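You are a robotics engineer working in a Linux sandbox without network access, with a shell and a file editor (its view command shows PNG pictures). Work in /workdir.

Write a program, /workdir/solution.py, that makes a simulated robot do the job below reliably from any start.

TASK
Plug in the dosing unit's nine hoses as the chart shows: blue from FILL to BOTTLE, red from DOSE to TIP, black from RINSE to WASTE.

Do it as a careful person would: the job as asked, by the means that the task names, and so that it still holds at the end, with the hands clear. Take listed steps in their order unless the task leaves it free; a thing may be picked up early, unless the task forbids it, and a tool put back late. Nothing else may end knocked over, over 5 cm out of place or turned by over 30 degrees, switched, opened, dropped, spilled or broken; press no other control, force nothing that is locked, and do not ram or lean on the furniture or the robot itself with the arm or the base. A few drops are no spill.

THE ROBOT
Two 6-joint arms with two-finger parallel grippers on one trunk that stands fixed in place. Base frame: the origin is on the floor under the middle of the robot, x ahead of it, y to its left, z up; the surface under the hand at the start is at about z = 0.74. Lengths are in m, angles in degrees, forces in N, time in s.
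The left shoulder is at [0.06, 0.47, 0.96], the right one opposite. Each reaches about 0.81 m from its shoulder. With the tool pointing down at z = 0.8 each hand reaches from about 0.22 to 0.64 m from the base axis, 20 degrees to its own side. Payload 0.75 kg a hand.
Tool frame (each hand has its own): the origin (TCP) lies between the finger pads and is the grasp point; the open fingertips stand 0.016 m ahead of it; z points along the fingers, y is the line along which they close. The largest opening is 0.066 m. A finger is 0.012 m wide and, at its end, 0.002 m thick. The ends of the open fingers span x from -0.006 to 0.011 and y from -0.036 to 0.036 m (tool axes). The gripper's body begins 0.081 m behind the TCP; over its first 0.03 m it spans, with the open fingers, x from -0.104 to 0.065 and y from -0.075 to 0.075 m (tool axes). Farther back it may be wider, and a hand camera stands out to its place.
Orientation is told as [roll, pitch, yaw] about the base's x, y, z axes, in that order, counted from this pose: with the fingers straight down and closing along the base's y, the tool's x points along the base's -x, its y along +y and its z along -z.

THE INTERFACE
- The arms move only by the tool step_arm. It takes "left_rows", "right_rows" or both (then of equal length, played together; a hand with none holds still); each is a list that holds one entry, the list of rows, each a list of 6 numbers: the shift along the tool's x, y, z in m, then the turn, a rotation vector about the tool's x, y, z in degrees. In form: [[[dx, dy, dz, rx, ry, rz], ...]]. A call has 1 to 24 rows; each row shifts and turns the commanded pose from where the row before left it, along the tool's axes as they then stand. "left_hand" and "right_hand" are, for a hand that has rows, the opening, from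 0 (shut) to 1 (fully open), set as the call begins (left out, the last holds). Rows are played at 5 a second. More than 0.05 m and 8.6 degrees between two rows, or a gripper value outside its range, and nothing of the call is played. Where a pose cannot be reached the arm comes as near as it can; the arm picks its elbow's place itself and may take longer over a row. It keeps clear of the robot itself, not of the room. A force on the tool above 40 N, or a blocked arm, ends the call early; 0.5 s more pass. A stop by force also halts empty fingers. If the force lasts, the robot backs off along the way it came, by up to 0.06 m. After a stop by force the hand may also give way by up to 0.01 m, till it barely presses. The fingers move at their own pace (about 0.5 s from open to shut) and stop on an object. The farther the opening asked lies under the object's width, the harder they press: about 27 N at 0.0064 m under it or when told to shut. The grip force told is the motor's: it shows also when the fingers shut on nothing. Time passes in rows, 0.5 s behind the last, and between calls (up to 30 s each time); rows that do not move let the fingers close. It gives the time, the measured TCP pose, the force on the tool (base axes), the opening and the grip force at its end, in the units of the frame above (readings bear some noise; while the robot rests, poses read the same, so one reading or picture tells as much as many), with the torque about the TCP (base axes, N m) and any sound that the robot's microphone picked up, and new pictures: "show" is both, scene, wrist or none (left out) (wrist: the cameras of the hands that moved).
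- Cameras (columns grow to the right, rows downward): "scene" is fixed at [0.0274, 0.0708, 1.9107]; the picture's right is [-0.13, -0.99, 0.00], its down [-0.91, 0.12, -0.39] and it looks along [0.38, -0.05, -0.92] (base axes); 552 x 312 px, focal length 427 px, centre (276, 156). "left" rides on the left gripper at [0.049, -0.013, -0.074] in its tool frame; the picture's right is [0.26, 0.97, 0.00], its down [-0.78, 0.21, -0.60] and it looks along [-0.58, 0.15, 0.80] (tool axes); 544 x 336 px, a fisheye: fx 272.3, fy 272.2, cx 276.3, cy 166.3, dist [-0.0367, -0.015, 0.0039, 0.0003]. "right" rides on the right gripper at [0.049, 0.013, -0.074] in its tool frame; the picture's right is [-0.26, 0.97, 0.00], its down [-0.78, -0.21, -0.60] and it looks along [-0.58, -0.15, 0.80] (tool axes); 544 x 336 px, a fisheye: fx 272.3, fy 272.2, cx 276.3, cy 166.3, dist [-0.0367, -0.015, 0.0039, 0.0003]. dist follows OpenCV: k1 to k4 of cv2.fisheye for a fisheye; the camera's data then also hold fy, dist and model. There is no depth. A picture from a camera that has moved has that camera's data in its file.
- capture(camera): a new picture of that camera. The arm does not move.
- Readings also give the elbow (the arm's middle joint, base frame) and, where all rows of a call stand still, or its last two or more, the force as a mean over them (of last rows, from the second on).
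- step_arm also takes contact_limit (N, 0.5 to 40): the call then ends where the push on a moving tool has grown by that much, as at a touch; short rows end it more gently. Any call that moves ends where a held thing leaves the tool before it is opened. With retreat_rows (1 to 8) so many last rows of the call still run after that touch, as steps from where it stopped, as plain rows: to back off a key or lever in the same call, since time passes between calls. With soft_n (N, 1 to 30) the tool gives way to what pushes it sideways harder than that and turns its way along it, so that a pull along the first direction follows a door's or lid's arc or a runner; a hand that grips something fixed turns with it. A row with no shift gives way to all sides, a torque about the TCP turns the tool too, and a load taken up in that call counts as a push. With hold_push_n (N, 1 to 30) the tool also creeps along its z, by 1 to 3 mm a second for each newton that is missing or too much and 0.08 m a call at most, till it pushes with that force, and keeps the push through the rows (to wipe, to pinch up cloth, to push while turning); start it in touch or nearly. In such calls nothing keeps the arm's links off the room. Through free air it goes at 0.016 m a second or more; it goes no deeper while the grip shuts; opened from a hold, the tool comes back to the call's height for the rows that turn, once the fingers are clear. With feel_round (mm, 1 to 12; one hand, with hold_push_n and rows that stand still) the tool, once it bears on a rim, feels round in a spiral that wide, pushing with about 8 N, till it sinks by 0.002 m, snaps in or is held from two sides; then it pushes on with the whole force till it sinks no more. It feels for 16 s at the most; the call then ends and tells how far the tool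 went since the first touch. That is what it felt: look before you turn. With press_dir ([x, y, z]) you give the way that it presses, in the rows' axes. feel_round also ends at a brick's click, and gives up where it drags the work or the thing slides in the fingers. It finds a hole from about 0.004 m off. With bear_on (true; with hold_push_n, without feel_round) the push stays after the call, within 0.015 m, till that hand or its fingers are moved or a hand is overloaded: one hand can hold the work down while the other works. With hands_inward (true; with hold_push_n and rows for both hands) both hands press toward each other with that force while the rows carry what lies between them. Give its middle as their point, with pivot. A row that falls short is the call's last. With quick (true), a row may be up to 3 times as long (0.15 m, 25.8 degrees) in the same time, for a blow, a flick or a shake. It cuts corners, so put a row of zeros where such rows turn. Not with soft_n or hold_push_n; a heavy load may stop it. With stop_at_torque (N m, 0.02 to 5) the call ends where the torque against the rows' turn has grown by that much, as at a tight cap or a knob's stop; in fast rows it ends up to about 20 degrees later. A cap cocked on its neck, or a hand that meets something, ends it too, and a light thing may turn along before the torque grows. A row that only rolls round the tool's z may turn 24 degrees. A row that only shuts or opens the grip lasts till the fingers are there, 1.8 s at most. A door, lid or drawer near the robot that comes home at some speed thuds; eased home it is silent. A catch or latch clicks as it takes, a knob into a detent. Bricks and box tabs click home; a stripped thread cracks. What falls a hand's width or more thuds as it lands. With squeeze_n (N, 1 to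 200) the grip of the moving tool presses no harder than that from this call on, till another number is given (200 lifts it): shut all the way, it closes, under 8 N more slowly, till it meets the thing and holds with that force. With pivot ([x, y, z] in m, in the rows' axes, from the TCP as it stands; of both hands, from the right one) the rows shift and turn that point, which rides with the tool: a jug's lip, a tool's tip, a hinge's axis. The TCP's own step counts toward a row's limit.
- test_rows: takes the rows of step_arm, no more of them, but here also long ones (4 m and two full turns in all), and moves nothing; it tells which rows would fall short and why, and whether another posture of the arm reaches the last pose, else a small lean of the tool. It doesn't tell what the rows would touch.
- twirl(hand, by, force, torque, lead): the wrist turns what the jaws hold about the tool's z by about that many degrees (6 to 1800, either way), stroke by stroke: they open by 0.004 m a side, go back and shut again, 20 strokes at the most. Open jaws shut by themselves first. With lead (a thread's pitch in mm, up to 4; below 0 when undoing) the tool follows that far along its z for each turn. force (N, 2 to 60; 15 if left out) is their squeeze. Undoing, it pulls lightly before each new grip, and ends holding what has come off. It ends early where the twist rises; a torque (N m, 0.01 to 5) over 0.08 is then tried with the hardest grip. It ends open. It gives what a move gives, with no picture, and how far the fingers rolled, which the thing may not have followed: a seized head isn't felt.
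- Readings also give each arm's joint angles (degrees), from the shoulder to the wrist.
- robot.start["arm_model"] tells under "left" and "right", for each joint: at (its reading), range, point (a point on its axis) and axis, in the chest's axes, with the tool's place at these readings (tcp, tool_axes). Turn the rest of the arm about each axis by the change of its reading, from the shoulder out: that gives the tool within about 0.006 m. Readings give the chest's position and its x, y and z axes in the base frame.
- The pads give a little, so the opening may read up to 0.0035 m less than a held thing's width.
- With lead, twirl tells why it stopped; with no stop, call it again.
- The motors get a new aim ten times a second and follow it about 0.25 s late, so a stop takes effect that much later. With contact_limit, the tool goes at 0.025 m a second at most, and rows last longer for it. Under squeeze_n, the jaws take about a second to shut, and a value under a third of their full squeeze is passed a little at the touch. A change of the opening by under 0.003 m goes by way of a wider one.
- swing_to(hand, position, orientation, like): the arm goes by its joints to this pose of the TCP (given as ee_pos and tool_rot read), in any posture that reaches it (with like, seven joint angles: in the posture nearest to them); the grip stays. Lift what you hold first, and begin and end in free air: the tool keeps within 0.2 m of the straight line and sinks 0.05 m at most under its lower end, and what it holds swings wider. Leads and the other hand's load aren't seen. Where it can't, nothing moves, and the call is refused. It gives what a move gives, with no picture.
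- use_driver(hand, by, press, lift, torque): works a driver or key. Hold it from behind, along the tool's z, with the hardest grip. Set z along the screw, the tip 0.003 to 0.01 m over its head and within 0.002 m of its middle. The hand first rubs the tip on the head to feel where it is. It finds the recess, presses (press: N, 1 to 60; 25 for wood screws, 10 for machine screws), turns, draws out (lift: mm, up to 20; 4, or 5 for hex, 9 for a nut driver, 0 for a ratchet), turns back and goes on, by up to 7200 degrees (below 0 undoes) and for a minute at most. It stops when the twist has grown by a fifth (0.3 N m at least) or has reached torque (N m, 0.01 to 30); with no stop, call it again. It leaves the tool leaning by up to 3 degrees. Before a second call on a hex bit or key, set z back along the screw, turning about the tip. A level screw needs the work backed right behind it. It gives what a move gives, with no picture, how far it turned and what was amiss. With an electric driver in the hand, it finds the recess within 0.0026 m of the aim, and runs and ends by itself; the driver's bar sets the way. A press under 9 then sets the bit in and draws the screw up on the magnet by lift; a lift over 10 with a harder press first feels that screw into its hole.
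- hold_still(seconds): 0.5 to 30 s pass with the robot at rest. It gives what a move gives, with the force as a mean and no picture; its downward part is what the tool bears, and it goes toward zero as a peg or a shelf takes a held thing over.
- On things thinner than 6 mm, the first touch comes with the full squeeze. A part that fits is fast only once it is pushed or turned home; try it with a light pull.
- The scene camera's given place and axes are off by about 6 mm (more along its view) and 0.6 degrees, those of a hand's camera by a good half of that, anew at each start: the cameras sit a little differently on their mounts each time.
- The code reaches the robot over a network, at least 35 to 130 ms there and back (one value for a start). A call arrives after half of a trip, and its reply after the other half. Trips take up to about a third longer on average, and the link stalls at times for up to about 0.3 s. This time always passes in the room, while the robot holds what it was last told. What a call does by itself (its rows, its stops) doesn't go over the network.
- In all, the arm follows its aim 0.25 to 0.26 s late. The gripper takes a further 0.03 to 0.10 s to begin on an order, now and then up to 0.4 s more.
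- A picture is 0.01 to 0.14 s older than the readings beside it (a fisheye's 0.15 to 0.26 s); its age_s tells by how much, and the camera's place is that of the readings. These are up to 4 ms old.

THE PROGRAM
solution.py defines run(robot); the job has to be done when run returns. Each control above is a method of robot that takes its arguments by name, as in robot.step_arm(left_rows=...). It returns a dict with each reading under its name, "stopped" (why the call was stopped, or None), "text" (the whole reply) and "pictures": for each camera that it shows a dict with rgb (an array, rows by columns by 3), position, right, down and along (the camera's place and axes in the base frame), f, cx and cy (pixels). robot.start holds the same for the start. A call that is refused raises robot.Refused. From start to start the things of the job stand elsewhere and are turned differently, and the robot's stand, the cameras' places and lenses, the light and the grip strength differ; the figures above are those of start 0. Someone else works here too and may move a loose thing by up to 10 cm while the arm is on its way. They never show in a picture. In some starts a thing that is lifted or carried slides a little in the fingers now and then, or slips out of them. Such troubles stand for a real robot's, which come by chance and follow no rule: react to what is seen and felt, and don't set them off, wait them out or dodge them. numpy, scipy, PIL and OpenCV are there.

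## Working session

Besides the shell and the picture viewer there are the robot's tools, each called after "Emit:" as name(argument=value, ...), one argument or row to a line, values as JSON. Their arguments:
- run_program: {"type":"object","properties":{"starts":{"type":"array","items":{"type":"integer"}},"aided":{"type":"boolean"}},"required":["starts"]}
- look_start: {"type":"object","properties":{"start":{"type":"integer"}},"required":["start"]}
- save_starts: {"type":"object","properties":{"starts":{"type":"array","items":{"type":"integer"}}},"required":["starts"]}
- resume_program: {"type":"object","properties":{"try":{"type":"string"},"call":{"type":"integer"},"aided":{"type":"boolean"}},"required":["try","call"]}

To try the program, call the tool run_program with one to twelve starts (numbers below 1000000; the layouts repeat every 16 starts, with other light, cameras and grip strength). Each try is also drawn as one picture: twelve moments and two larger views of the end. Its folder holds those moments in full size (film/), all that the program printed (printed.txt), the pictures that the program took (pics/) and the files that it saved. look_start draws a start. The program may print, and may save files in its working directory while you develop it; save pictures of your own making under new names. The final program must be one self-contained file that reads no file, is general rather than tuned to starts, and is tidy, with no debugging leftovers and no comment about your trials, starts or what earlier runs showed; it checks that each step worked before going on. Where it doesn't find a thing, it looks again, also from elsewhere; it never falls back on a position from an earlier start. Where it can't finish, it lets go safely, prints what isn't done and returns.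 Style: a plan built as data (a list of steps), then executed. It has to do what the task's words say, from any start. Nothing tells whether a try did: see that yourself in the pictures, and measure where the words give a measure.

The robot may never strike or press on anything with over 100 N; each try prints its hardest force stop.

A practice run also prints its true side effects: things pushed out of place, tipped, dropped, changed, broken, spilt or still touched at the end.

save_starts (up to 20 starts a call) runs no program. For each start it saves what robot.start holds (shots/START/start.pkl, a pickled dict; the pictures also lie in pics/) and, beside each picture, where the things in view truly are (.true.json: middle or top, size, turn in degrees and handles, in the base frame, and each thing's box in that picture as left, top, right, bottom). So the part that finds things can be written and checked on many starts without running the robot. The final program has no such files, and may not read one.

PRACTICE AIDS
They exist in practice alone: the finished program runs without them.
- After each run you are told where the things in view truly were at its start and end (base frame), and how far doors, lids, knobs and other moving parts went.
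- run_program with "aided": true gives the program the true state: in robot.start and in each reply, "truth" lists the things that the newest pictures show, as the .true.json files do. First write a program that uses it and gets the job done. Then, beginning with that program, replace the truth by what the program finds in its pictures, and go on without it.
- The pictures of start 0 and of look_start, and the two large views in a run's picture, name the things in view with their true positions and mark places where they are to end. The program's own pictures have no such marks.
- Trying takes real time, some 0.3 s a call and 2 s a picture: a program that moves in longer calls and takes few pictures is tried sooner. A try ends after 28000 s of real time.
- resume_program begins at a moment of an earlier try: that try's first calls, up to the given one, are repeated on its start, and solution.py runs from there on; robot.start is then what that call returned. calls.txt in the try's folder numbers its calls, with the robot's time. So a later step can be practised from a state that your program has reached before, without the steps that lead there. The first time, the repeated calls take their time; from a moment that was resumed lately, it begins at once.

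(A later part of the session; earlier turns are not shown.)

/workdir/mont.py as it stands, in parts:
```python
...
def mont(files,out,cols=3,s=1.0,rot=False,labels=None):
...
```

```bash
cd /workdir; cat src/d_plugs.py
```

```text
# ---------------------------------------------------------------- plugs and hoses

# A plug's frame: origin in the middle of its hexagonal body, x toward the metal nose, z up.
BODY, CORNER, NOSE, NOSE_RADIUS, SLEEVE, SLEEVE_RADII = 0.012, 0.00693, 0.0215, 0.0026, 0.021, (0.004, 0.003)
HOSE, HOME_DEPTH = 0.24, 0.0085
# Heights of a plug that lies on the table, and on the ledge between the rows of sockets.
LYING, LEDGE = 0.006 - SOCKET_HEIGHT, 0.031
CORNERS = np.array([[0, np.cos(a), np.sin(a)] for a in np.arange(7) * np.pi / 3]) * CORNER
FLATS = direction(CORNERS[:-1] + CORNERS[1:])
# Kinds of edges: the outline across and along the plug, that of the nose, and inner edges across and along.
END, SIDE, METAL, CREASE, RIDGE = range(5)
LYING_SPREAD = (0.003, 0.003, 1e-5, 0.05, 0.02, 0.1)
CELL = 0.0015


def seat(socket, depth):
    """The pose of a plug whose nose is so deep in a socket."""
    return frame(SOCKETS[socket] + (depth - NOSE) * X)


def plug_outline(eye, roll=0.0):
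    """A plug's edges as seen from a point in its frame: points, tangents, outward ways and kinds."""
    rolled = frame(turn=roll * X)[:3, :3]
    edges, eye = [], eye @ rolled
    facing = ((eye - CORNERS[:-1]) * FLATS).sum(1) > 0
    for i in range(6):
        if facing[i] or facing[i - 1]:
            kind = RIDGE if facing[i] and facing[i - 1] else SIDE
            edges.append((CORNERS[i] - BODY * X, CORNERS[i] + BODY * X, CORNERS[i], 8, kind))
        for end in (X, -X):
            cap = end @ eye > BODY
            if facing[i] or cap:
                edges.append((CORNERS[i] + BODY * end, CORNERS[i + 1] + BODY * end, FLATS[i] if cap else end, 3,
                              CREASE if cap and facing[i] else END))
    across = direction(np.cross(X, eye))
    for side in (across, -across):
        edges.append((SLEEVE_RADII[0] * side - BODY * X, SLEEVE_RADII[1] * side - SLEEVE * X, side, 4, SIDE))
        edges.append((NOSE_RADIUS * side + BODY * X, NOSE_RADIUS * side + (NOSE - 0.002) * X, side, 4, METAL))
    ahead = direction(np.cross(eye, across))
    for angle in (-0.7, 0, 0.7):
        way = np.cos(angle) * ahead + np.sin(angle) * across
        place, along = (NOSE - 0.002) * X + 0.0022 * way, 0.0008 * direction(np.cross(way, eye))
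        edges.append((place - along, place + along, way, 1, METAL))
    top = direction(eye * [0, 1, 1])
    for angle in np.linspace(-1.2, 1.2, 5):
        way = np.cos(angle) * top + np.sin(angle) * across
        place, along = SLEEVE_RADII[1] * way - SLEEVE * X, 0.0009 * np.cross(X, way)
        edges.append((place - along, place + along, way, 1, CREASE))
    rows = [(a + (0.05 + 0.9 * (k + 0.5) / count) * (b - a), (b - a) / count, direction(outward), kind)
            for a, b, outward, count, kind in edges for k in range(count)]
    points, tangents, outward, kinds = map(np.array, zip(*rows))
    sight = points[:, None] + direction(eye - points)[:, None] * np.linspace(-0.02, 0.02, 41)[:, None]
    along, radius = sight[..., 0], norm(sight[..., 1:])
    in_body = (np.abs(along) < BODY) & ((sight @ FLATS.T).max(-1) < 0.0063)
    in_ends = np.where(along > 0, (along < NOSE) & (radius < NOSE_RADIUS + 0.0005), radius < SLEEVE_RADII[0])
    in_ends &= np.abs(along) > BODY
    hidden = np.where(kinds == METAL, in_body[:, 21:].any(1),
                      np.where(points[:, 0] < -BODY - 1e-6, in_body.any(1), in_ends[:, 21:].any(1)))
    return *(vectors[~hidden] @ rolled.T for vectors in (points, tangents, outward)), kinds[~hidden]


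def lattice(*reaches, step=0.001):
    """All points with coordinates up to these reaches either way."""
    spans = [np.arange(-round(reach / step), round(reach / step) + 1) * step for reach in reaches]
    return np.stack(np.meshgrid(*spans), -1).reshape(-1, len(reaches))


def search_plug(camera, colour, pose, shifts, turns, close, prices=0.0):
    """Tries a plug's outline at each shift and turn (a pose, a roll and a price): the best score, pose and roll."""
    best, usual = (-9, pose, 0.0), None
    for turn, roll, price in turns:
        seen = camera.seen_from(pose @ turn)
        points, tangents, outward, kinds = plug_outline(seen.eye, roll)
        middles, normals = seen.edge_normals(points, tangents, outward)
        weights = np.take((1, 0.35, 1, 1, 0.35) if close else (1, 1, 3, 0, 0), kinds)
        lengths = norm(seen.project(points + tangents) - middles) * weights
        usual = usual or lengths.sum()
        pixels = seen.project(points + (shifts @ turn[:3, :3])[:, None])
        own, light = (-(sample(camera.slopes(name, 1.2), pixels) * normals).sum(-1) for name in (colour, "light"))
        support = np.tanh(edge_strength(kinds, own, light, colour, close) / 0.05)
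        if close:
            support -= 0.6 * sample(camera.clutter(), pixels)
        scores = support @ lengths / (usual if close else lengths.sum()) - prices - price
        if scores.max() > best[0]:
            best = scores.max(), pose @ frame(shifts[scores.argmax()]) @ turn, roll
    return best


def edge_strength(kinds, own, light, colour, close):
    """Picks the contrast that each kind of edge shows. From close by a black plug mirrors its surroundings."""
    outline = np.abs(own) if close and colour == "black" else own
    return np.choose(kinds, [outline, outline, np.abs(light) if close else 0.83 * light, np.abs(light), np.abs(light)])


def fit_plug(camera, colour, pose, roll, spread, close):
    """Refines a plug's pose on its edges; spread tells how far it may be off along and about its axes."""
    change, prior = np.zeros(6), np.diag(1 / np.square(spread))
    for reach in (3, 2, 1.5):
        seen = camera.seen_from(pose @ frame(change[:3], change[3:]))
        points, tangents, outward, kinds = plug_outline(seen.eye, roll)
        pixels, normals = seen.edge_normals(points, tangents, outward)
        own, light = (fall_profiles(camera.layer(name), pixels, normals, reach) for name in (colour, "light"))
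        offsets, strength = peak(edge_strength(kinds[:, None], own, light, colour, close))
        slopes = np.array([((seen.project(carried(frame(step[:3], step[3:]), points)) - pixels) * normals).sum(1)
                           for step in 1e-5 * np.eye(6)]).T / 1e-5
        wanted = offsets / 2 + slopes @ change
        for _ in range(5):
            weighted = slopes.T * (strength > 0.02) / (0.5 + (wanted - slopes @ change) ** 2 * 2 / reach)
            change = np.linalg.solve(weighted @ slopes + prior, weighted @ wanted)
    return pose @ frame(change[:3], change[3:])


def tipped(pitch):
    """A plug's pose over the place where it would lie flat, when its hose holds its tail up."""
    return frame(BODY * np.sin(pitch) * Z, pitch * Y)


def lying_turns(yaws, pitches):
    """The ways in which a plug may lie, for search_plug; angles in degrees."""
    return [(frame(turn=yaw * DEG * Z) @ tipped(pitch * DEG), roll * DEG, pitch / 500)
            for pitch in pitches for yaw in yaws for roll in ((0, 30) if pitch else (0,))]


def behind_fingers(eye, points, gap):
    """Which points a finger hides from the eye (all in the tool's frame)."""
    hidden = False
    for side in (1, -1):
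        inner, outer = (FINGER_EDGES[k] * [1, side, 1] + side * (gap - FULL_GAP) / 2 * Y for k in (0, 2))
        core, within = (inner[1] + outer[1]) / 2 - eye, True
        for a, b in (inner, outer):
            normal = direction(np.cross(a - eye, b - eye))
            within = within & (direction(points - eye) @ normal * np.sign(core @ normal) > -0.03)
        hidden = hidden | within
    return hidden


def behind_boxes(eye, points, boxes):
    hidden = np.zeros(points.shape[:-1], bool)
    steepness = 1 / (points - eye + 1e-9)
    for box in boxes:
        first, second = (box[0] - eye) * steepness, (box[1] - eye) * steepness
        enter, leave = np.minimum(first, second).max(-1), np.maximum(first, second).min(-1)
        hidden |= (enter < leave) & (enter < 1) & (leave > 0)
    return hidden


def disc(radius):
    return cv2.getStructuringElement(cv2.MORPH_ELLIPSE, (2 * round(radius / CELL) + 1,) * 2)


@dataclass(eq=False)
class Plug:
    """A lying plug: its pose as if it lay flat, and how far it is tipped from there."""
    colour: str
    score: float = 0.0
    distance: float = 0.0
    level: float = LYING
    pose: np.ndarray = None
    pitch: float = 0.0

    def set(self, pose):
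        self.pose = frame([*pose[:2, 3], self.level], heading(pose) * Z)
        self.pitch = float(np.arcsin(-pose[2, 0]).clip(0))
        return self

    @property
    def place(self):
        return self.pose[:3, 3]

    def is_like(self, other):
        along, across, _ = np.abs(carried(inverse(self.pose), other.place))
        return self.colour == other.colour and along < 0.02 and across < 0.009


class Bench:
    """What lies on the table (in the unit's frame), kept up from the newest pictures."""

    def __init__(self):
        xs, ys = (np.arange(low, high, CELL) for low, high in BENCH.T)
        self.points = np.stack(np.meshgrid(xs, ys, [LYING - 0.002], indexing="ij"), -1)[:, :, 0]
        self.maps = {colour: np.zeros(self.points.shape[:2], np.float32) for colour in COLOURS}
        self.seen = {colour: np.zeros(self.points.shape[:2], bool) for colour in COLOURS}
        self.plugs, self.misses = [], []

    @staticmethod
    def cells(points):
        """Column and row of points in the maps."""
        return (np.asarray(points)[..., 1::-1] - BENCH[0, ::-1]) / CELL

    def at(self, image, points):
        on_table = ((points[..., :2] > BENCH[0]) & (points[..., :2] < BENCH[1])).all(-1)
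        return sample(image, self.cells(points).reshape(-1, 1, 2)).reshape(on_table.shape) * on_table

    def update(self, camera, tool, gap, screens):
        """Takes in a picture; screens are boxes that hide the table."""
        near = norm(self.points - camera.eye) < min(0.42, 2 * (camera.eye[2] - LYING))
        points = self.points[near]
        pixels = camera.project(points)
        into_tool = inverse(tool)
        shown, by_unit = np.zeros_like(near), np.zeros_like(near)
        by_unit[near] = behind_boxes(camera.eye, points, UNIT_BOXES + [[-0.004], [0.004]])
        shown[near] = (camera.shows(pixels, 6) & ~by_unit[near] & ~behind_boxes(camera.eye, points, screens)
                       & ~behind_fingers(carried(into_tool, camera.eye), carried(into_tool, points), gap))
        if shown.sum() < 2000:
            return
        everywhere = np.zeros(near.shape + (2,), np.float32)
        everywhere[near] = pixels
        light = sample(camera.layer("light"), everywhere)
        usual, fresh = np.median(light[shown]), {}
        for colour, gain in (("blue", 190), ("red", 150)):
            tint = sample(camera.layer(colour), everywhere)
            fresh[colour] = (tint - np.median(tint[shown])) * gain / min(np.exp(usual), BRIGHT) * shown
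        # The unit counts as dark, so that the shadow at its foot is not taken for a hose.
        ground = np.where(shown, np.minimum(cv2.blur(light, (3, 3)), usual + 0.15), (usual - 0.1) * ~by_unit)
        ground = cv2.morphologyEx(ground.astype(np.float32), cv2.MORPH_CLOSE, disc(0.02))
        coloured = cv2.dilate(np.maximum(fresh["blue"], fresh["red"]).clip(0), disc(0.003))
        fresh["black"] = ((ground - light - 0.1) / 0.55 - 2 * coloured) * shown
        inner = cv2.erode(np.uint8(shown), disc(0.011)).astype(np.float32)
        found, covered = [], behind_boxes(10 * Z, self.points, screens) & ~shown
        for colour in COLOURS:
            self.seen[colour][shown], self.seen[colour][covered] = True, False
            self.maps[colour][shown], self.maps[colour][covered] = fresh[colour][shown].clip(0, 1), 0
            found += self.plugs_in(camera, colour, inner)
        for old in self.plugs:
            again = [plug for plug in found if plug.is_like(old)]
            if (again and norm(old.place - again[0].place) < 0.004
                    and old.score > again[0].score and old.distance < 0.87 * again[0].distance):
                found[found.index(again[0])] = old
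            elif not again and (self.at(inner, old.place) < 0.5
                                or old.score > 0.7 and self.at(self.thickness(old.colour), old.place) > 0.55):
                found.append(old)
        self.plugs = found

    def thickness(self, colour):
        return cv2.GaussianBlur(self.maps[colour], (0, 0), 0.004 / CELL)

    def plugs_in(self, camera, colour, inner):
        """The plugs of one colour in a picture: thick ends of hoses that have a plug's outline."""
        found, evidence = [], self.maps[colour]
        thickness = self.thickness(colour) * inner
        patch = grid(np.zeros(3), X, Y, 0.018, 0.003, 0.003)
        onward = grid(0.038 * X, Y, X, 0.004, 0.008, 0.002)
        for spot in maxima(thickness, 11, 0.45 if colour == "black" else 0.62)[:12]:
            poses = [frame([*self.points[spot][:2], LYING], angle * Z) for angle in np.arange(18) * np.pi / 18]
            along = poses[np.argmax([self.at(evidence, carried(pose, patch)).sum() for pose in poses])]
            least = 0.47 if colour == "black" else 0.57
            for pitches, reach in (((0,), 0.007), ((0, 15), 0.02)):
                options, shifts, turns = [], lattice(reach, 0.007, 0), lying_turns((0, 5, -5, 10, -10), pitches)
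                for flip in (0, np.pi):
                    score, pose, roll = search_plug(camera, colour, along @ frame(turn=flip * Z), shifts, turns, False)
                    behind, ahead = (self.at(evidence, carried(pose, way * onward)).max(1).mean() for way in (-1, 1))
                    options.append((score - 0.3 * (1 - np.tanh(3 * (behind - ahead))), flip, pose, roll))
                score, _, pose, roll = max(options)
                if score > least or thickness[spot] + score < 0.75 or norm(pose[:3, 3] - camera.eye) > 0.22:
                    break
            _keep("candidate", colour=colour, pose=pose, score=score, thick=thickness[spot])
            if score > least:
                plug = Plug(colour, score, norm(pose[:3, 3] - camera.eye))
                found.append(plug.set(fit_plug(camera, colour, pose, roll, LYING_SPREAD, False)))
        return [plug for plug in found if not any(other.is_like(plug) and other.score > plug.score for other in found)]

    def trace(self, plug, end=None):
        """The likeliest course of a plug's hose, free or to a given end, and how well the maps bear it out."""
        step, bends = 0.006, np.array([-14, -7, -3, 0, 3, 7, 14]) * DEG
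        evidence = np.maximum(self.maps[plug.colour], np.float32(0.32) * ~self.seen[plug.colour])
        evidence = cv2.GaussianBlur(evidence, (0, 0), 0.8)
        paths = carried(plug.pose, -BODY * X)[None, None]
        headings, scores = np.array([heading(plug.pose) + np.pi]), np.zeros(1)
        for left in reversed(range(round((HOSE - BODY - SLEEVE) / step))):
            parents = np.repeat(np.arange(len(paths)), len(bends))
            headings = (headings[:, None] + bends).ravel()
            ends = paths[parents, -1] + step * np.c_[np.cos(headings), np.sin(headings), 0 * headings]
            scores = (scores[:, None] - 12 * bends ** 2).ravel() + np.tanh(2 * self.at(evidence, ends))
            short = 0 * scores if end is None else (norm(ends[:, :2] - end[:2]) - left * step - 0.03).clip(0)
            order = np.argsort(300 * short - scores)
            states = np.round(np.c_[ends[order, :2] / 0.002, headings[order] / (5 * DEG)])
            keep = order[np.sort(np.unique(states, axis=0, return_index=True)[1])[:150]]
            paths = np.concatenate([paths[parents[keep]], ends[keep, None]], 1)
            headings, scores = headings[keep], scores[keep]
        return paths[0], np.tanh(2 * self.at(evidence, paths[0])).mean() - 10 * short[keep[0]]

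    def hoses(self, colour):
        """The plugs of a colour that have a hose, each with its course."""
        traced = [(plug, *self.trace(plug)) for plug in self.plugs if plug.colour == colour]
        return [(plug, course) for plug, course, support in traced if support > 0.58]

    def hose_to(self, colour, socket):
        """The plug and course of the hose whose other end sits in a socket, or None."""
        end, best = SOCKETS[socket] - 0.034 * X, (-np.inf, None)
        for plug in self.plugs:
            if plug.colour == colour and norm(plug.place - end) < HOSE + 0.01:
                course, support = self.trace(plug, end)
                score = support - 0.15 * self.doubt(plug)
                if score > best[0] and support > max(0.5, self.trace(plug)[1] - 0.15):
                    best = score, (plug, course)
        return best[1]

    def hose_from(self, colour, socket):
        """The same from the hose's course alone, for when its free plug is not to be seen."""
        course, _ = self.trace(Plug(colour).set(seat(socket, HOME_DEPTH)))
        way = direction(course[-1] - course[-3])
        plug = Plug(colour).set(frame(course[-1] + BODY * way, np.arctan2(way[1], way[0]) * Z))
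        return plug, course[::-1]

    def doubt(self, plug):
        """How often a grip at a plug's place has failed."""
        return sum(norm(plug.place - miss) < 0.025 for miss in self.misses)

    def expect(self, colour, place):
        """Notes that a hose may now lie anywhere within its length of a place."""
        self.seen[colour] &= norm(self.points[..., :2] - place[:2]) > HOSE + 0.04

    def forget(self, plug, course):
        """Takes a hose that was lifted off the maps."""
        line = np.vstack([carried(plug.pose, NOSE * X), course, course[-1] + 6 * (course[-1] - course[-2])])
        cv2.polylines(self.maps[plug.colour], [np.int32(self.cells(line))], False, 0, round(0.022 / CELL))
        self.plugs = [other for other in self.plugs if other.colour != plug.colour
                      or min(norm(other.place - plug.place) - 0.01, norm(other.place - line[-1]) - 0.035) > 0]

    def free_sides(self, pose, colour):
        """How far the table is free to the left and to the right (rows) along a plug or a piece of hose."""
        sides, along = np.arange(7, 31) / 1000, lattice(0.012, 0, 0, step=0.003)
        points = carried(pose, along[:, None] + np.array([Y, -Y])[:, None, None] * sides[:, None])
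        taken = sides == sides[-1]
        for other in COLOURS:
            filled = self.at(self.maps[other], points) > 0.5
            taken = taken | filled & ((other != colour) | (np.cumsum(~filled, -1) > 0) | (sides > 0.019))
        return sides[taken.argmax(-1)]

    def room(self, pose, colour):
        """The least of that; 0 if another hose lies across."""
        over = carried(pose, lattice(0.009, 0.006, 0, step=0.003))
        if any((self.at(self.maps[other], over) > 0.6).sum() > 2 for other in COLOURS if other != colour):
            return 0.0
        return self.free_sides(pose, colour).min()

    def crowding(self, place):
        """How much lies close round a place."""
        offsets = lattice(0.045, 0.045, 0, step=0.003)
        weights = np.exp(-(norm(offsets) / 0.025) ** 2)
        return sum(self.at(evidence, place + offsets) @ weights for evidence in self.maps.values()) / 30
```

```bash
cd /workdir; cat src/e_hand.py; cat src/a_geometry.py
```

```text
# ---------------------------------------------------------------- the hands at the unit

# A finger from tip to root: least and most x, how far it stands outside the gap, and z.
FINGER = np.array([[-0.006, 0.007, 0.003, 0.016], [-0.012, 0.016, 0.017, -0.02], [-0.022, 0.025, 0.036, -0.055]])
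FINGER = np.vstack([np.linspace(FINGER[0], FINGER[1], 4)[:-1], np.linspace(FINGER[1], FINGER[2], 4)])
PALM = np.array([[-0.104, 0.035], [-0.072, 0.055], [-0.04, 0.075], [0.03, 0.075], [0.07, 0.04]])
HULL = np.array([[x, share * (np.interp(x, *PALM.T) + 0.007), z] for x in np.linspace(-0.104, 0.07, 13)
                 for z, count in ((-0.079, 9), (-0.12, 2)) for share in np.linspace(-1, 1, count)]
                + [[x, y, -0.055] for x in (0.04, 0.07) for y in (-0.035, 0, 0.035)]
                + [[0.05 * np.cos(a), 0.05 * np.sin(a), -0.2] for a in np.arange(8) * np.pi / 4])
OBSTACLES = np.vstack([UNIT_BOXES, WALL])
TRAVEL = 0.115
STIFFNESS = np.array([62, 170, 230, 42, 80, np.inf])


def finger_points(gap):
    return np.array([[x, side * (gap / 2 + out), z] for *ends, out, z in FINGER for x in ends for side in (1, -1)])


def raised(pose, height):
    return shifted(pose, max(height - pose[2, 3], 0) * Z)


def facing(tool):
    """The way that a hand looks: the heading of a plug that it holds."""
    return np.arctan2(-tool[0, 1], tool[1, 1])


class Hand:
    """An arm that is moved in the unit's frame and kept clear of the unit, the wall and the pedestal."""

    def __init__(self, arm, calibration):
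        self.arm, self.calibration, self.sign = arm, calibration, arm.sign
        self.fix = np.eye(4)
        self.park_pose = tool_pose([0.34, 0.44 * arm.sign, 1.08])

    @property
    def unit(self):
        return self.calibration.unit @ self.fix

    @property
    def tool(self):
        return inverse(self.unit) @ self.arm.pose()

    def mirrored(self, place, yaw, tilt, roll):
        """This hand's counterpart to a pose of the right one; angles in degrees."""
        flip = -self.sign
        return tool_pose(np.multiply(place, [1, flip, 1]), flip * yaw * DEG, tilt * DEG, flip * roll * DEG)

    def margin(self, pose):
        return self.arm.margin(self.unit @ pose)

    def above(self, pose, height):
        """A pose raised to a height, and drawn toward the shoulder as far as the arm's reach demands."""
        inward = direction((carried(inverse(self.unit), self.arm.shoulder) - pose[:3, 3]) * [1, 1, 0])
        options = [shifted(raised(pose, height), step * inward) for step in np.arange(0, 0.07, 0.015)]
        return max(options, key=lambda option: min(self.margin(option), DEG))

    def winding(self, pose):
        """Where a hand faces in a pose, counted past half a turn the way that the wrist gets there."""
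        q = self.arm.solve(self.unit @ pose)
        rough = q[0] - q[5] - q[3] * np.cos(q[4])
        return rough + wrapped(facing(pose) - rough)

    def clearance(self, pose, gap):
        points = carried(pose, np.vstack([finger_points(gap), HULL]))
        spare = min(box_distance(points, OBSTACLES).min(), box_distance(carried(self.unit, points), PEDESTAL).min())
        q = self.arm.solve(self.unit @ pose)
        if q is None:
            return spare
        joints = carried(inverse(self.unit), self.arm.links(q)[:2])
        return min(spare, box_distance(joints, WALL).min() - 0.055)

    def allows(self, pose, gap, spare=0.006):
        return self.margin(pose) >= 0 and self.clearance(pose, gap) >= spare

    def is_clear(self, route, gap):
        """Whether a route can be played, and keeps off everything as well as its ends do."""
        if any(self.margin(pose) < 0 for pose in route[:-1]):
            return False
        try:
            path = self.arm.path([self.unit @ pose for pose in route])
        except Trouble:
            return False
        spare = [self.clearance(inverse(self.unit) @ self.arm.pose(q), gap) for q in [*path[::2], path[-1]]]
        return min(spare) >= min(0.012, spare[0] - 0.002, spare[-1] - 0.002)

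    def first_clear(self, routes, gap):
        for route in routes:
            if self.is_clear(route, gap):
                return route
        raise Trouble(f"the {self.arm.side} hand finds no free way")

    def go(self, *poses, **options):
        camera = self.arm.move(*(self.unit @ pose for pose in poses), **options)
        return camera and camera.seen_from(self.unit)

    def hubs(self, start, end, height):
        """Two poses over the open table where the hand has room to turn from one pose to the other."""
        place = [-0.07, 0.3 * self.sign, height]
        return [shifted(pose, place - pose[:3, 3]) for pose in (start, end)]

    def routes_to(self, pose):
        """Ways for the open hand to a pose, over all hoses."""
        start = self.tool
        step = difference(start, pose)
        if norm(step[:3]) < 0.06 and norm(step[3:]) < 40 * DEG:
            yield [pose]
        for height in (TRAVEL, 0.18, 0.25):
            up, over = self.above(start, height), self.above(pose, height)
            yield [up, over, pose]
            yield [up, *self.hubs(start, pose, height), over, pose]
        yield [self.above(start, TRAVEL), *self.hubs(start, pose, 0.18), pose]

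    def gets_to(self, pose):
        return any(self.is_clear(route, FULL_GAP) for route in self.routes_to(pose))

    def travel(self, pose, look=False):
        return self.go(*self.first_clear(self.routes_to(pose), FULL_GAP), gap=FULL_GAP, look=look)

    def settle(self, pose):
        """Corrects what friction leaves of the way to a pose."""
        for _ in range(3):
            if norm((self.tool[:3, 3] - pose[:3, 3]) * [1, 1, 0.6]) < 0.0015:
                return
            if self.arm.force[2] > 11:
                raise Trouble(f"the {self.arm.side} hand has met something")
            self.go(pose)

    def view(self, point, height, yaw=0.0, tilts=(-12, 0, 12, 24)):
        """A pose from which the camera sees a point between the fingertips, or None."""
        for turn, tilt, share in product((0, 30, -30, 70, -70), tilts, (1, 0.8)):
            pose = tool_pose([0, 0, 0], yaw + turn * DEG, tilt * DEG)
            eye = carried(pose, self.arm.mount[:3, 3])
            sight = carried(pose, 0.016 * Z) - eye
            pose = shifted(pose, point + sight * share * height / sight[2] - eye)
            if self.margin(pose) > 3 * DEG and self.allows(pose, FULL_GAP, 0.02) and self.gets_to(pose):
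                return pose
        return None

    def creep(self, shift, way=None):
        """Shifts the aim without turning it. No joint turns against a way, as friction would hold it."""
        arm = self.arm
        wrist = self.unit[:3, :3].T @ arm.jacobian(arm.joints, -arm.hand * Z)[:, :3]
        if way is not None:
            senses = np.sign(np.linalg.solve(wrist, way))
            shift = wrist @ (senses * (senses * np.linalg.solve(wrist, shift)).clip(0))
        aim = arm.solve(shifted(arm.pose(arm.aim), self.unit[:3, :3] @ shift))
        if aim is None:
            raise Trouble("a pose is out of reach")
        arm.play([aim])

    def touch(self):
        """Comes down till the fingertips rest lightly on something."""
        for _ in range(8):
            _say("    touch", self.tool[2, 3] * 1000, self.arm.force)
            if self.arm.force[2] > 6.7:
                break
            self.creep(-0.0013 * Z)
        self.relax()

    def press(self, pose, lead, point, force):
        """Aims so far past a pose that the soft joints put a force on a point of the tool there."""
        arm, q = self.arm, self.arm.solve(self.unit @ pose)
        if q is None:
            raise Trouble("a pose is out of reach")
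        arm.play([q - arm.offsets + lead + self.unit[:3, :3] @ force @ arm.jacobian(q, point) / STIFFNESS])

    def relax(self):
        """Takes the aim back to where the arm stands, so that it presses on nothing."""
        self.arm.play([self.arm.reading + self.arm.lead.mean(0)] * 2)

    def resync(self):
        """Makes the aim known again after a stop."""
        if not self.arm.synced:
            self.arm.swing(self.arm.pose())

    def park(self):
        if self.calibration.unit is None:
            self.arm.move(self.park_pose)
        else:
            self.travel(inverse(self.unit) @ self.park_pose)


"""Plugs the dosing unit's nine hoses in as its chart shows.

Both arms are first calibrated on the printed rings of the sockets. Then, module by module, each
hose goes into its lower socket and is laid out on the table, and its free plug is fetched from
there to the upper socket. Lengths are in m and angles in radians; a pose is a 4 x 4 matrix.
"""
from contextlib import suppress
from dataclasses import dataclass
from itertools import groupby, permutations, product

import cv2
import numpy as np
from scipy import ndimage
from scipy.optimize import least_squares
from scipy.spatial.transform import Rotation

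DEG = np.pi / 180
X, Y, Z = np.eye(3)
TABLE = 0.74
COLOURS = ("blue", "red", "black")
TINTS = {"blue": np.float32([-0.008, 0, 0.008]), "red": np.float32([0.01, -0.005, -0.005])}
# Up to this brightness a tint grows with the light; beyond it the camera saturates.
BRIGHT = 150
MODULES = ("ACID", "ALKALI", "HARDNESS")

# The unit's frame: origin at the middle lower socket, x into the face, y to the left, z up.
# Sockets 0 to 8 are the lower ones from left to right, 9 to 17 the upper ones.
SOCKETS = np.array([[0.055 * row, 0.116 * (1 - module) + 0.034 * (1 - column), 0.056 * row]
                    for row in (0, 1) for module in range(3) for column in range(3)])
SOCKET_HEIGHT = 0.034
RING = 0.00787
CHART = np.array([[0.301 + 0.042 * row, 0.133 * (1 - module) + 0.042 * (1 - column), 0.143 + 0.086 * row]
                  for row in (0, 1) for module in range(3) for column in range(3)])
# Boxes as lowest and highest corner: housing, modules, cylinders, and the chart on its stand.
UNIT_BOXES = np.array([[[0.0, -0.179, -0.04], [0.24, 0.179, 0.027]],
                       [[0.055, -0.169, 0.0], [0.2, 0.169, 0.082]],
                       [[0.146, -0.135, 0.0], [0.185, 0.135, 0.152]],
                       [[0.243, -0.222, -0.04], [0.5, 0.222, 0.15]],
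                       [[0.29, -0.222, 0.0], [0.5, 0.222, 0.4]]])
BENCH = np.array([[-0.227, -0.547], [0.32, 0.547]])
WALL = np.array([[[-1.0, -1.0, -1.0], [1.0, BENCH[0, 1], 1.0]]])
PEDESTAL = np.array([[[-0.3, -0.6, 0.0], [0.175, 0.6, 0.9]]])


class Trouble(Exception):
    """A step did not work out."""


class Missing(Trouble):
    """The plug for a step was not found, or cannot be taken where it lies."""


# ---------------------------------------------------------------- geometry

def frame(place=(0, 0, 0), turn=(0, 0, 0)):
    """The pose with this origin and rotation vector."""
    pose = np.eye(4)
    pose[:3, :3] = cv2.Rodrigues(np.array(turn, float))[0]
    pose[:3, 3] = place
    return pose


def inverse(pose):
    return np.linalg.inv(pose)


def carried(pose, points):
    return np.asarray(points) @ pose[:3, :3].T + pose[:3, 3]


def difference(start, end):
    """Shift and rotation vector from one pose to another, in the axes of the first."""
    step = inverse(start) @ end
    return np.r_[step[:3, 3], Rotation.from_matrix(step[:3, :3]).as_rotvec()]


def shifted(pose, shift):
    return frame(shift) @ pose


def heading(pose):
    return np.arctan2(pose[1, 0], pose[0, 0])


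def wrapped(angle):
    return (angle + np.pi) % (2 * np.pi) - np.pi


def norm(vectors):
    return np.linalg.norm(vectors, axis=-1)


def direction(vectors):
    return vectors / (norm(vectors)[..., None] + 1e-12)


def tool_pose(place, yaw=0.0, tilt=0.0, roll=0.0):
    """Fingers down, then tilted forward, rolled about the forward line and turned about z."""
    return frame(place, yaw * Z) @ frame(turn=roll * X) @ frame(turn=(np.pi - tilt) * Y)


def box_distance(points, boxes):
    """The distance of each point from the nearest box; negative inside one."""
    outside = np.maximum(boxes[:, 0] - points[..., None, :], points[..., None, :] - boxes[:, 1])
    return (norm(np.maximum(outside, 0)) + np.minimum(outside.max(-1), 0)).min(-1)


class Camera:
    """A fisheye picture with the pose that it was taken from."""

    def __init__(self, picture, pose):
        self.picture, self.pose = picture, pose
        self.eye = pose[:3, 3]
        self.focal = np.array([picture["f"], picture["fy"]])
        self.centre = np.array([picture["cx"], picture["cy"]])
        self.size = np.array(picture["rgb"].shape[1::-1])

    def at(self, pose):
        return Camera(self.picture, pose)

    def seen_from(self, pose):
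        return self.at(inverse(pose) @ self.pose)

    def nudged(self, change):
        return self.at(self.pose @ frame(change[:3], change[3:]))

    def stretch(self, angle):
        square, k = angle * angle, self.picture["dist"]
        return 1 + square * (k[0] + square * (k[1] + square * (k[2] + square * k[3])))

    def project(self, points):
        local = (np.asarray(points) - self.eye) @ self.pose[:3, :3]
        radius = np.hypot(local[..., 0], local[..., 1]) + 1e-12
        angle = np.minimum(np.arctan2(radius, local[..., 2]), 1.5)
        return local[..., :2] * (angle * self.stretch(angle) / radius)[..., None] * self.focal + self.centre

    def ray(self, pixels):
        flat = (np.asarray(pixels, float) - self.centre) / self.focal
        angle = radius = norm(flat)[..., None]
        for _ in range(6):
            angle = radius / self.stretch(angle)
        return np.concatenate([direction(flat) * np.sin(angle), np.cos(angle)], -1) @ self.pose[:3, :3].T

    def on_level(self, pixels, height):
        ray = self.ray(pixels)
        return self.eye + ray * ((height - self.eye[2]) / ray[..., 2])[..., None]

    def shows(self, pixels, margin=3):
        inside = ((pixels > margin) & (pixels < self.size - 1 - margin)).all(-1)
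        return inside & (norm((pixels - self.centre) / self.focal) < 0.98)

    def edge_normals(self, points, tangents, outward):
        """Pixels of points on edges, and the edges' outward normals in the picture."""
        pixels = self.project(points)
        along = self.project(points + 1e-4 * direction(tangents)) - pixels
        normals = direction(along[..., ::-1] * [1, -1])
        side = ((self.project(points + 1e-3 * outward) - pixels) * normals).sum(-1)
        return pixels, normals * np.sign(side)[..., None]

    def layer(self, name):
        """Log brightness, or how strongly each pixel shows a hose colour."""
        if name not in self.picture:
            rgb = self.picture["rgb"].astype(np.float32)
            if name in TINTS:
                self.picture[name] = balanced(rgb) @ TINTS[name]
            else:
                self.picture[name] = np.log(rgb.mean(2) + 10) * (-1 if name == "black" else 1)
        return self.picture[name]

    def slopes(self, name, blur):
        key = (name, blur)
        if key not in self.picture:
            self.picture[key] = np.dstack([ndimage.gaussian_filter(self.layer(name), blur, order=order)
                                           for order in ((0, 1), (1, 0))])
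        return self.picture[key]

    def clutter(self):
        """How much of each pixel's surroundings is edge."""
        if "clutter" not in self.picture:
            self.picture["clutter"] = ndimage.gaussian_filter(np.tanh(norm(self.slopes("light", 1.2)) / 0.05), 3)
        return self.picture["clutter"]

    def sample(self, name, points):
        return sample(self.layer(name), self.project(points))


def balanced(rgb):
    """A picture without its colour cast, as most of what is in view is grey. Burnt-out parts stay white."""
    pixels = rgb[::4, ::4].reshape(-1, 3)
    pixels = pixels[(pixels.min(1) > 15) & (pixels.max(1) < 250)]
    cast = np.median(pixels / pixels.mean(1, keepdims=True), 0)
    return np.minimum(rgb / cast, 255 / cast.max())


def sample(image, pixels):
    pixels = np.asarray(pixels, np.float32)
    rows = pixels.reshape(-1, pixels.shape[-2], 2)
    values = cv2.remap(image, rows, None, cv2.INTER_LINEAR, borderMode=cv2.BORDER_REPLICATE)
    return values.reshape(pixels.shape[:-1] + image.shape[2:])


def grid(middle, across, down, half_width, half_height, step):
    """A raster of points on a plane, to resample a picture on."""
    columns, rows = (np.arange(-round(half / step), round(half / step) + 1) * step
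                     for half in (half_width, half_height))
    return middle + columns[None, :, None] * across + rows[:, None, None] * down


def peak(profiles):
    """Place (in samples from the middle) and height of each row's maximum; height 0 at its ends."""
    rows, count = np.arange(len(profiles)), profiles.shape[1]
    best = profiles.argmax(1)
    inner = best.clip(1, count - 2)
    before, here, after = (profiles[rows, inner + k] for k in (-1, 0, 1))
    fine = (0.5 * (before - after) / np.minimum(before - 2 * here + after, -1e-9)).clip(-1, 1)
    return inner + fine - (count - 1) / 2, np.where(best == inner, here, 0)


def fall_profiles(image, pixels, normals, reach):
    """How fast the image falls off along each normal, in half pixels up to reach either way."""
    offsets = np.arange(-reach - 3, reach + 3.01, 0.5)
    values = sample(image, pixels[:, None] + normals[:, None] * offsets[:, None])
    return -2 * ndimage.gaussian_filter1d(values, 1.5, axis=1, order=1)[:, 6:-6]


def maxima(score, size, least):
    """Rows and columns of the local maxima above least, the highest first."""
    rows, columns = np.nonzero((score == ndimage.maximum_filter(score, size)) & (score > least))
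    return sorted(zip(rows, columns), key=lambda at: -score[at])
```

```bash
cd /workdir; cat mont.py; ls runs/040_start410001/pics | grep png | tail -60 | tr '\n' ' '; echo; ls runs/040_start510012/pics | grep png | tail -60 | tr '\n' ' '; cat runs/040_start510012/printed.txt
```

```text
import sys,cv2,numpy as np
def mont(files,out,cols=3,s=1.0,rot=False,labels=None):
    ims=[]
    for i,f in enumerate(files):
        im=cv2.imread(f) if isinstance(f,str) else f.copy()
        if rot: im=cv2.rotate(im,cv2.ROTATE_180)
        if s!=1: im=cv2.resize(im,None,fx=s,fy=s,interpolation=cv2.INTER_CUBIC)
        t=labels[i] if labels else (f.split('/')[-1][:-4] if isinstance(f,str) else str(i))
        cv2.putText(im,t,(4,14),0,0.5,(0,255,255),1)
        ims.append(im)
    H=max(i.shape[0] for i in ims);W=max(i.shape[1] for i in ims)
    ims=[cv2.copyMakeBorder(i,0,H-i.shape[0],0,W-i.shape[1],0) for i in ims]
    while len(ims)%cols: ims.append(np.zeros_like(ims[0]))
    cv2.imwrite(out,np.vstack([np.hstack(ims[i:i+cols]) for i in range(0,len(ims),cols)]))
if __name__=='__main__':
    mont(sys.argv[4:],sys.argv[1],int(sys.argv[2]),float(sys.argv[3]))
786_left.png 787_left.png 789_left.png 790_left.png 791_left.png 792_left.png 793_left.png 796_left.png 799_left.png 802_left.png 803_left.png 805_left.png 806_left.png 808_left.png 809_left.png 810_left.png 811_left.png 812_left.png 813_left.png 814_left.png 815_left.png 816_left.png 817_left.png 818_left.png 820_right.png 822_left.png 825_left.png 829_left.png 832_left.png 833_left.png 835_left.png 836_left.png 837_left.png 838_left.png 839_left.png 840_left.png 841_left.png 842_left.png 843_left.png 844_left.png 845_left.png 846_left.png 850_left.png 853_left.png 856_left.png 857_left.png 859_left.png 860_left.png 861_left.png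 862_left.png 863_left.png 864_left.png 865_left.png 866_left.png 867_left.png 868_left.png 869_left.png 870_left.png 871_left.png 874_right.png 
904_left.png 905_left.png 906_left.png 907_left.png 909_right.png 911_left.png 915_left.png 918_left.png 921_left.png 922_left.png 924_left.png 925_left.png 926_left.png 927_left.png 928_left.png 929_left.png 930_left.png 931_left.png 933_left.png 934_left.png 935_left.png 936_left.png 939_left.png 942_left.png 945_left.png 946_left.png 948_left.png 949_left.png 950_left.png 951_left.png 953_left.png 954_left.png 955_left.png 956_left.png 957_left.png 958_left.png 959_left.png 960_left.png 961_left.png 963_right.png 965_left.png 968_left.png 971_left.png 975_left.png 976_left.png 978_left.png 979_left.png 980_left.png 981_left.png 982_left.png 983_left.png 984_left.png 985_left.png 986_left.png 987_left.png 988_left.png 989_left.png 992_left.png 995_left.png 999_left.png black hose into ALKALI RINSE: the plug sits too askew in the fingers
black hose into ACID RINSE: no black plug lies where it can be taken
red hose into ACID DOSE: no red plug lies where it can be taken
black hose into ACID RINSE: no black plug lies where it can be taken
red hose into ACID DOSE: no red plug lies where it can be taken
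red hose into ACID DOSE: no red hose lies where it can be taken
red hose into ACID DOSE: no red plug lies where it can be taken
red hose into ACID DOSE: no red plug lies where it can be taken
red hose into ACID DOSE: no red hose lies where it can be taken
red hose into ACID DOSE: no red plug lies where it can be taken
red hose into ACID DOSE: no red plug lies where it can be taken
red hose into ACID DOSE: no red hose lies where it can be taken
red hose into ACID DOSE: no red plug lies where it can be taken
red hose into ACID DOSE: no red plug lies where it can be taken
red hose into ACID DOSE: no red hose lies where it can be taken
Not done: red hose into ACID DOSE
```

```bash
cd /workdir; python3 - <<'E'
import mont
r='runs/040_start410001/pics/'
mont.mont([r+f'{n}_left.png' for n in (587,589,618,619,629,637,638,639,658,659,663,666)],'v/a.png',3,1.0)
r='runs/040_start510012/pics/'
mont.mont([r+f'{n}_left.png' for n in (692,724,725,751,757,758,781,829,830,846,860,882)],'v/b.png',3,1.0)
E
```

```text
(no output)
```

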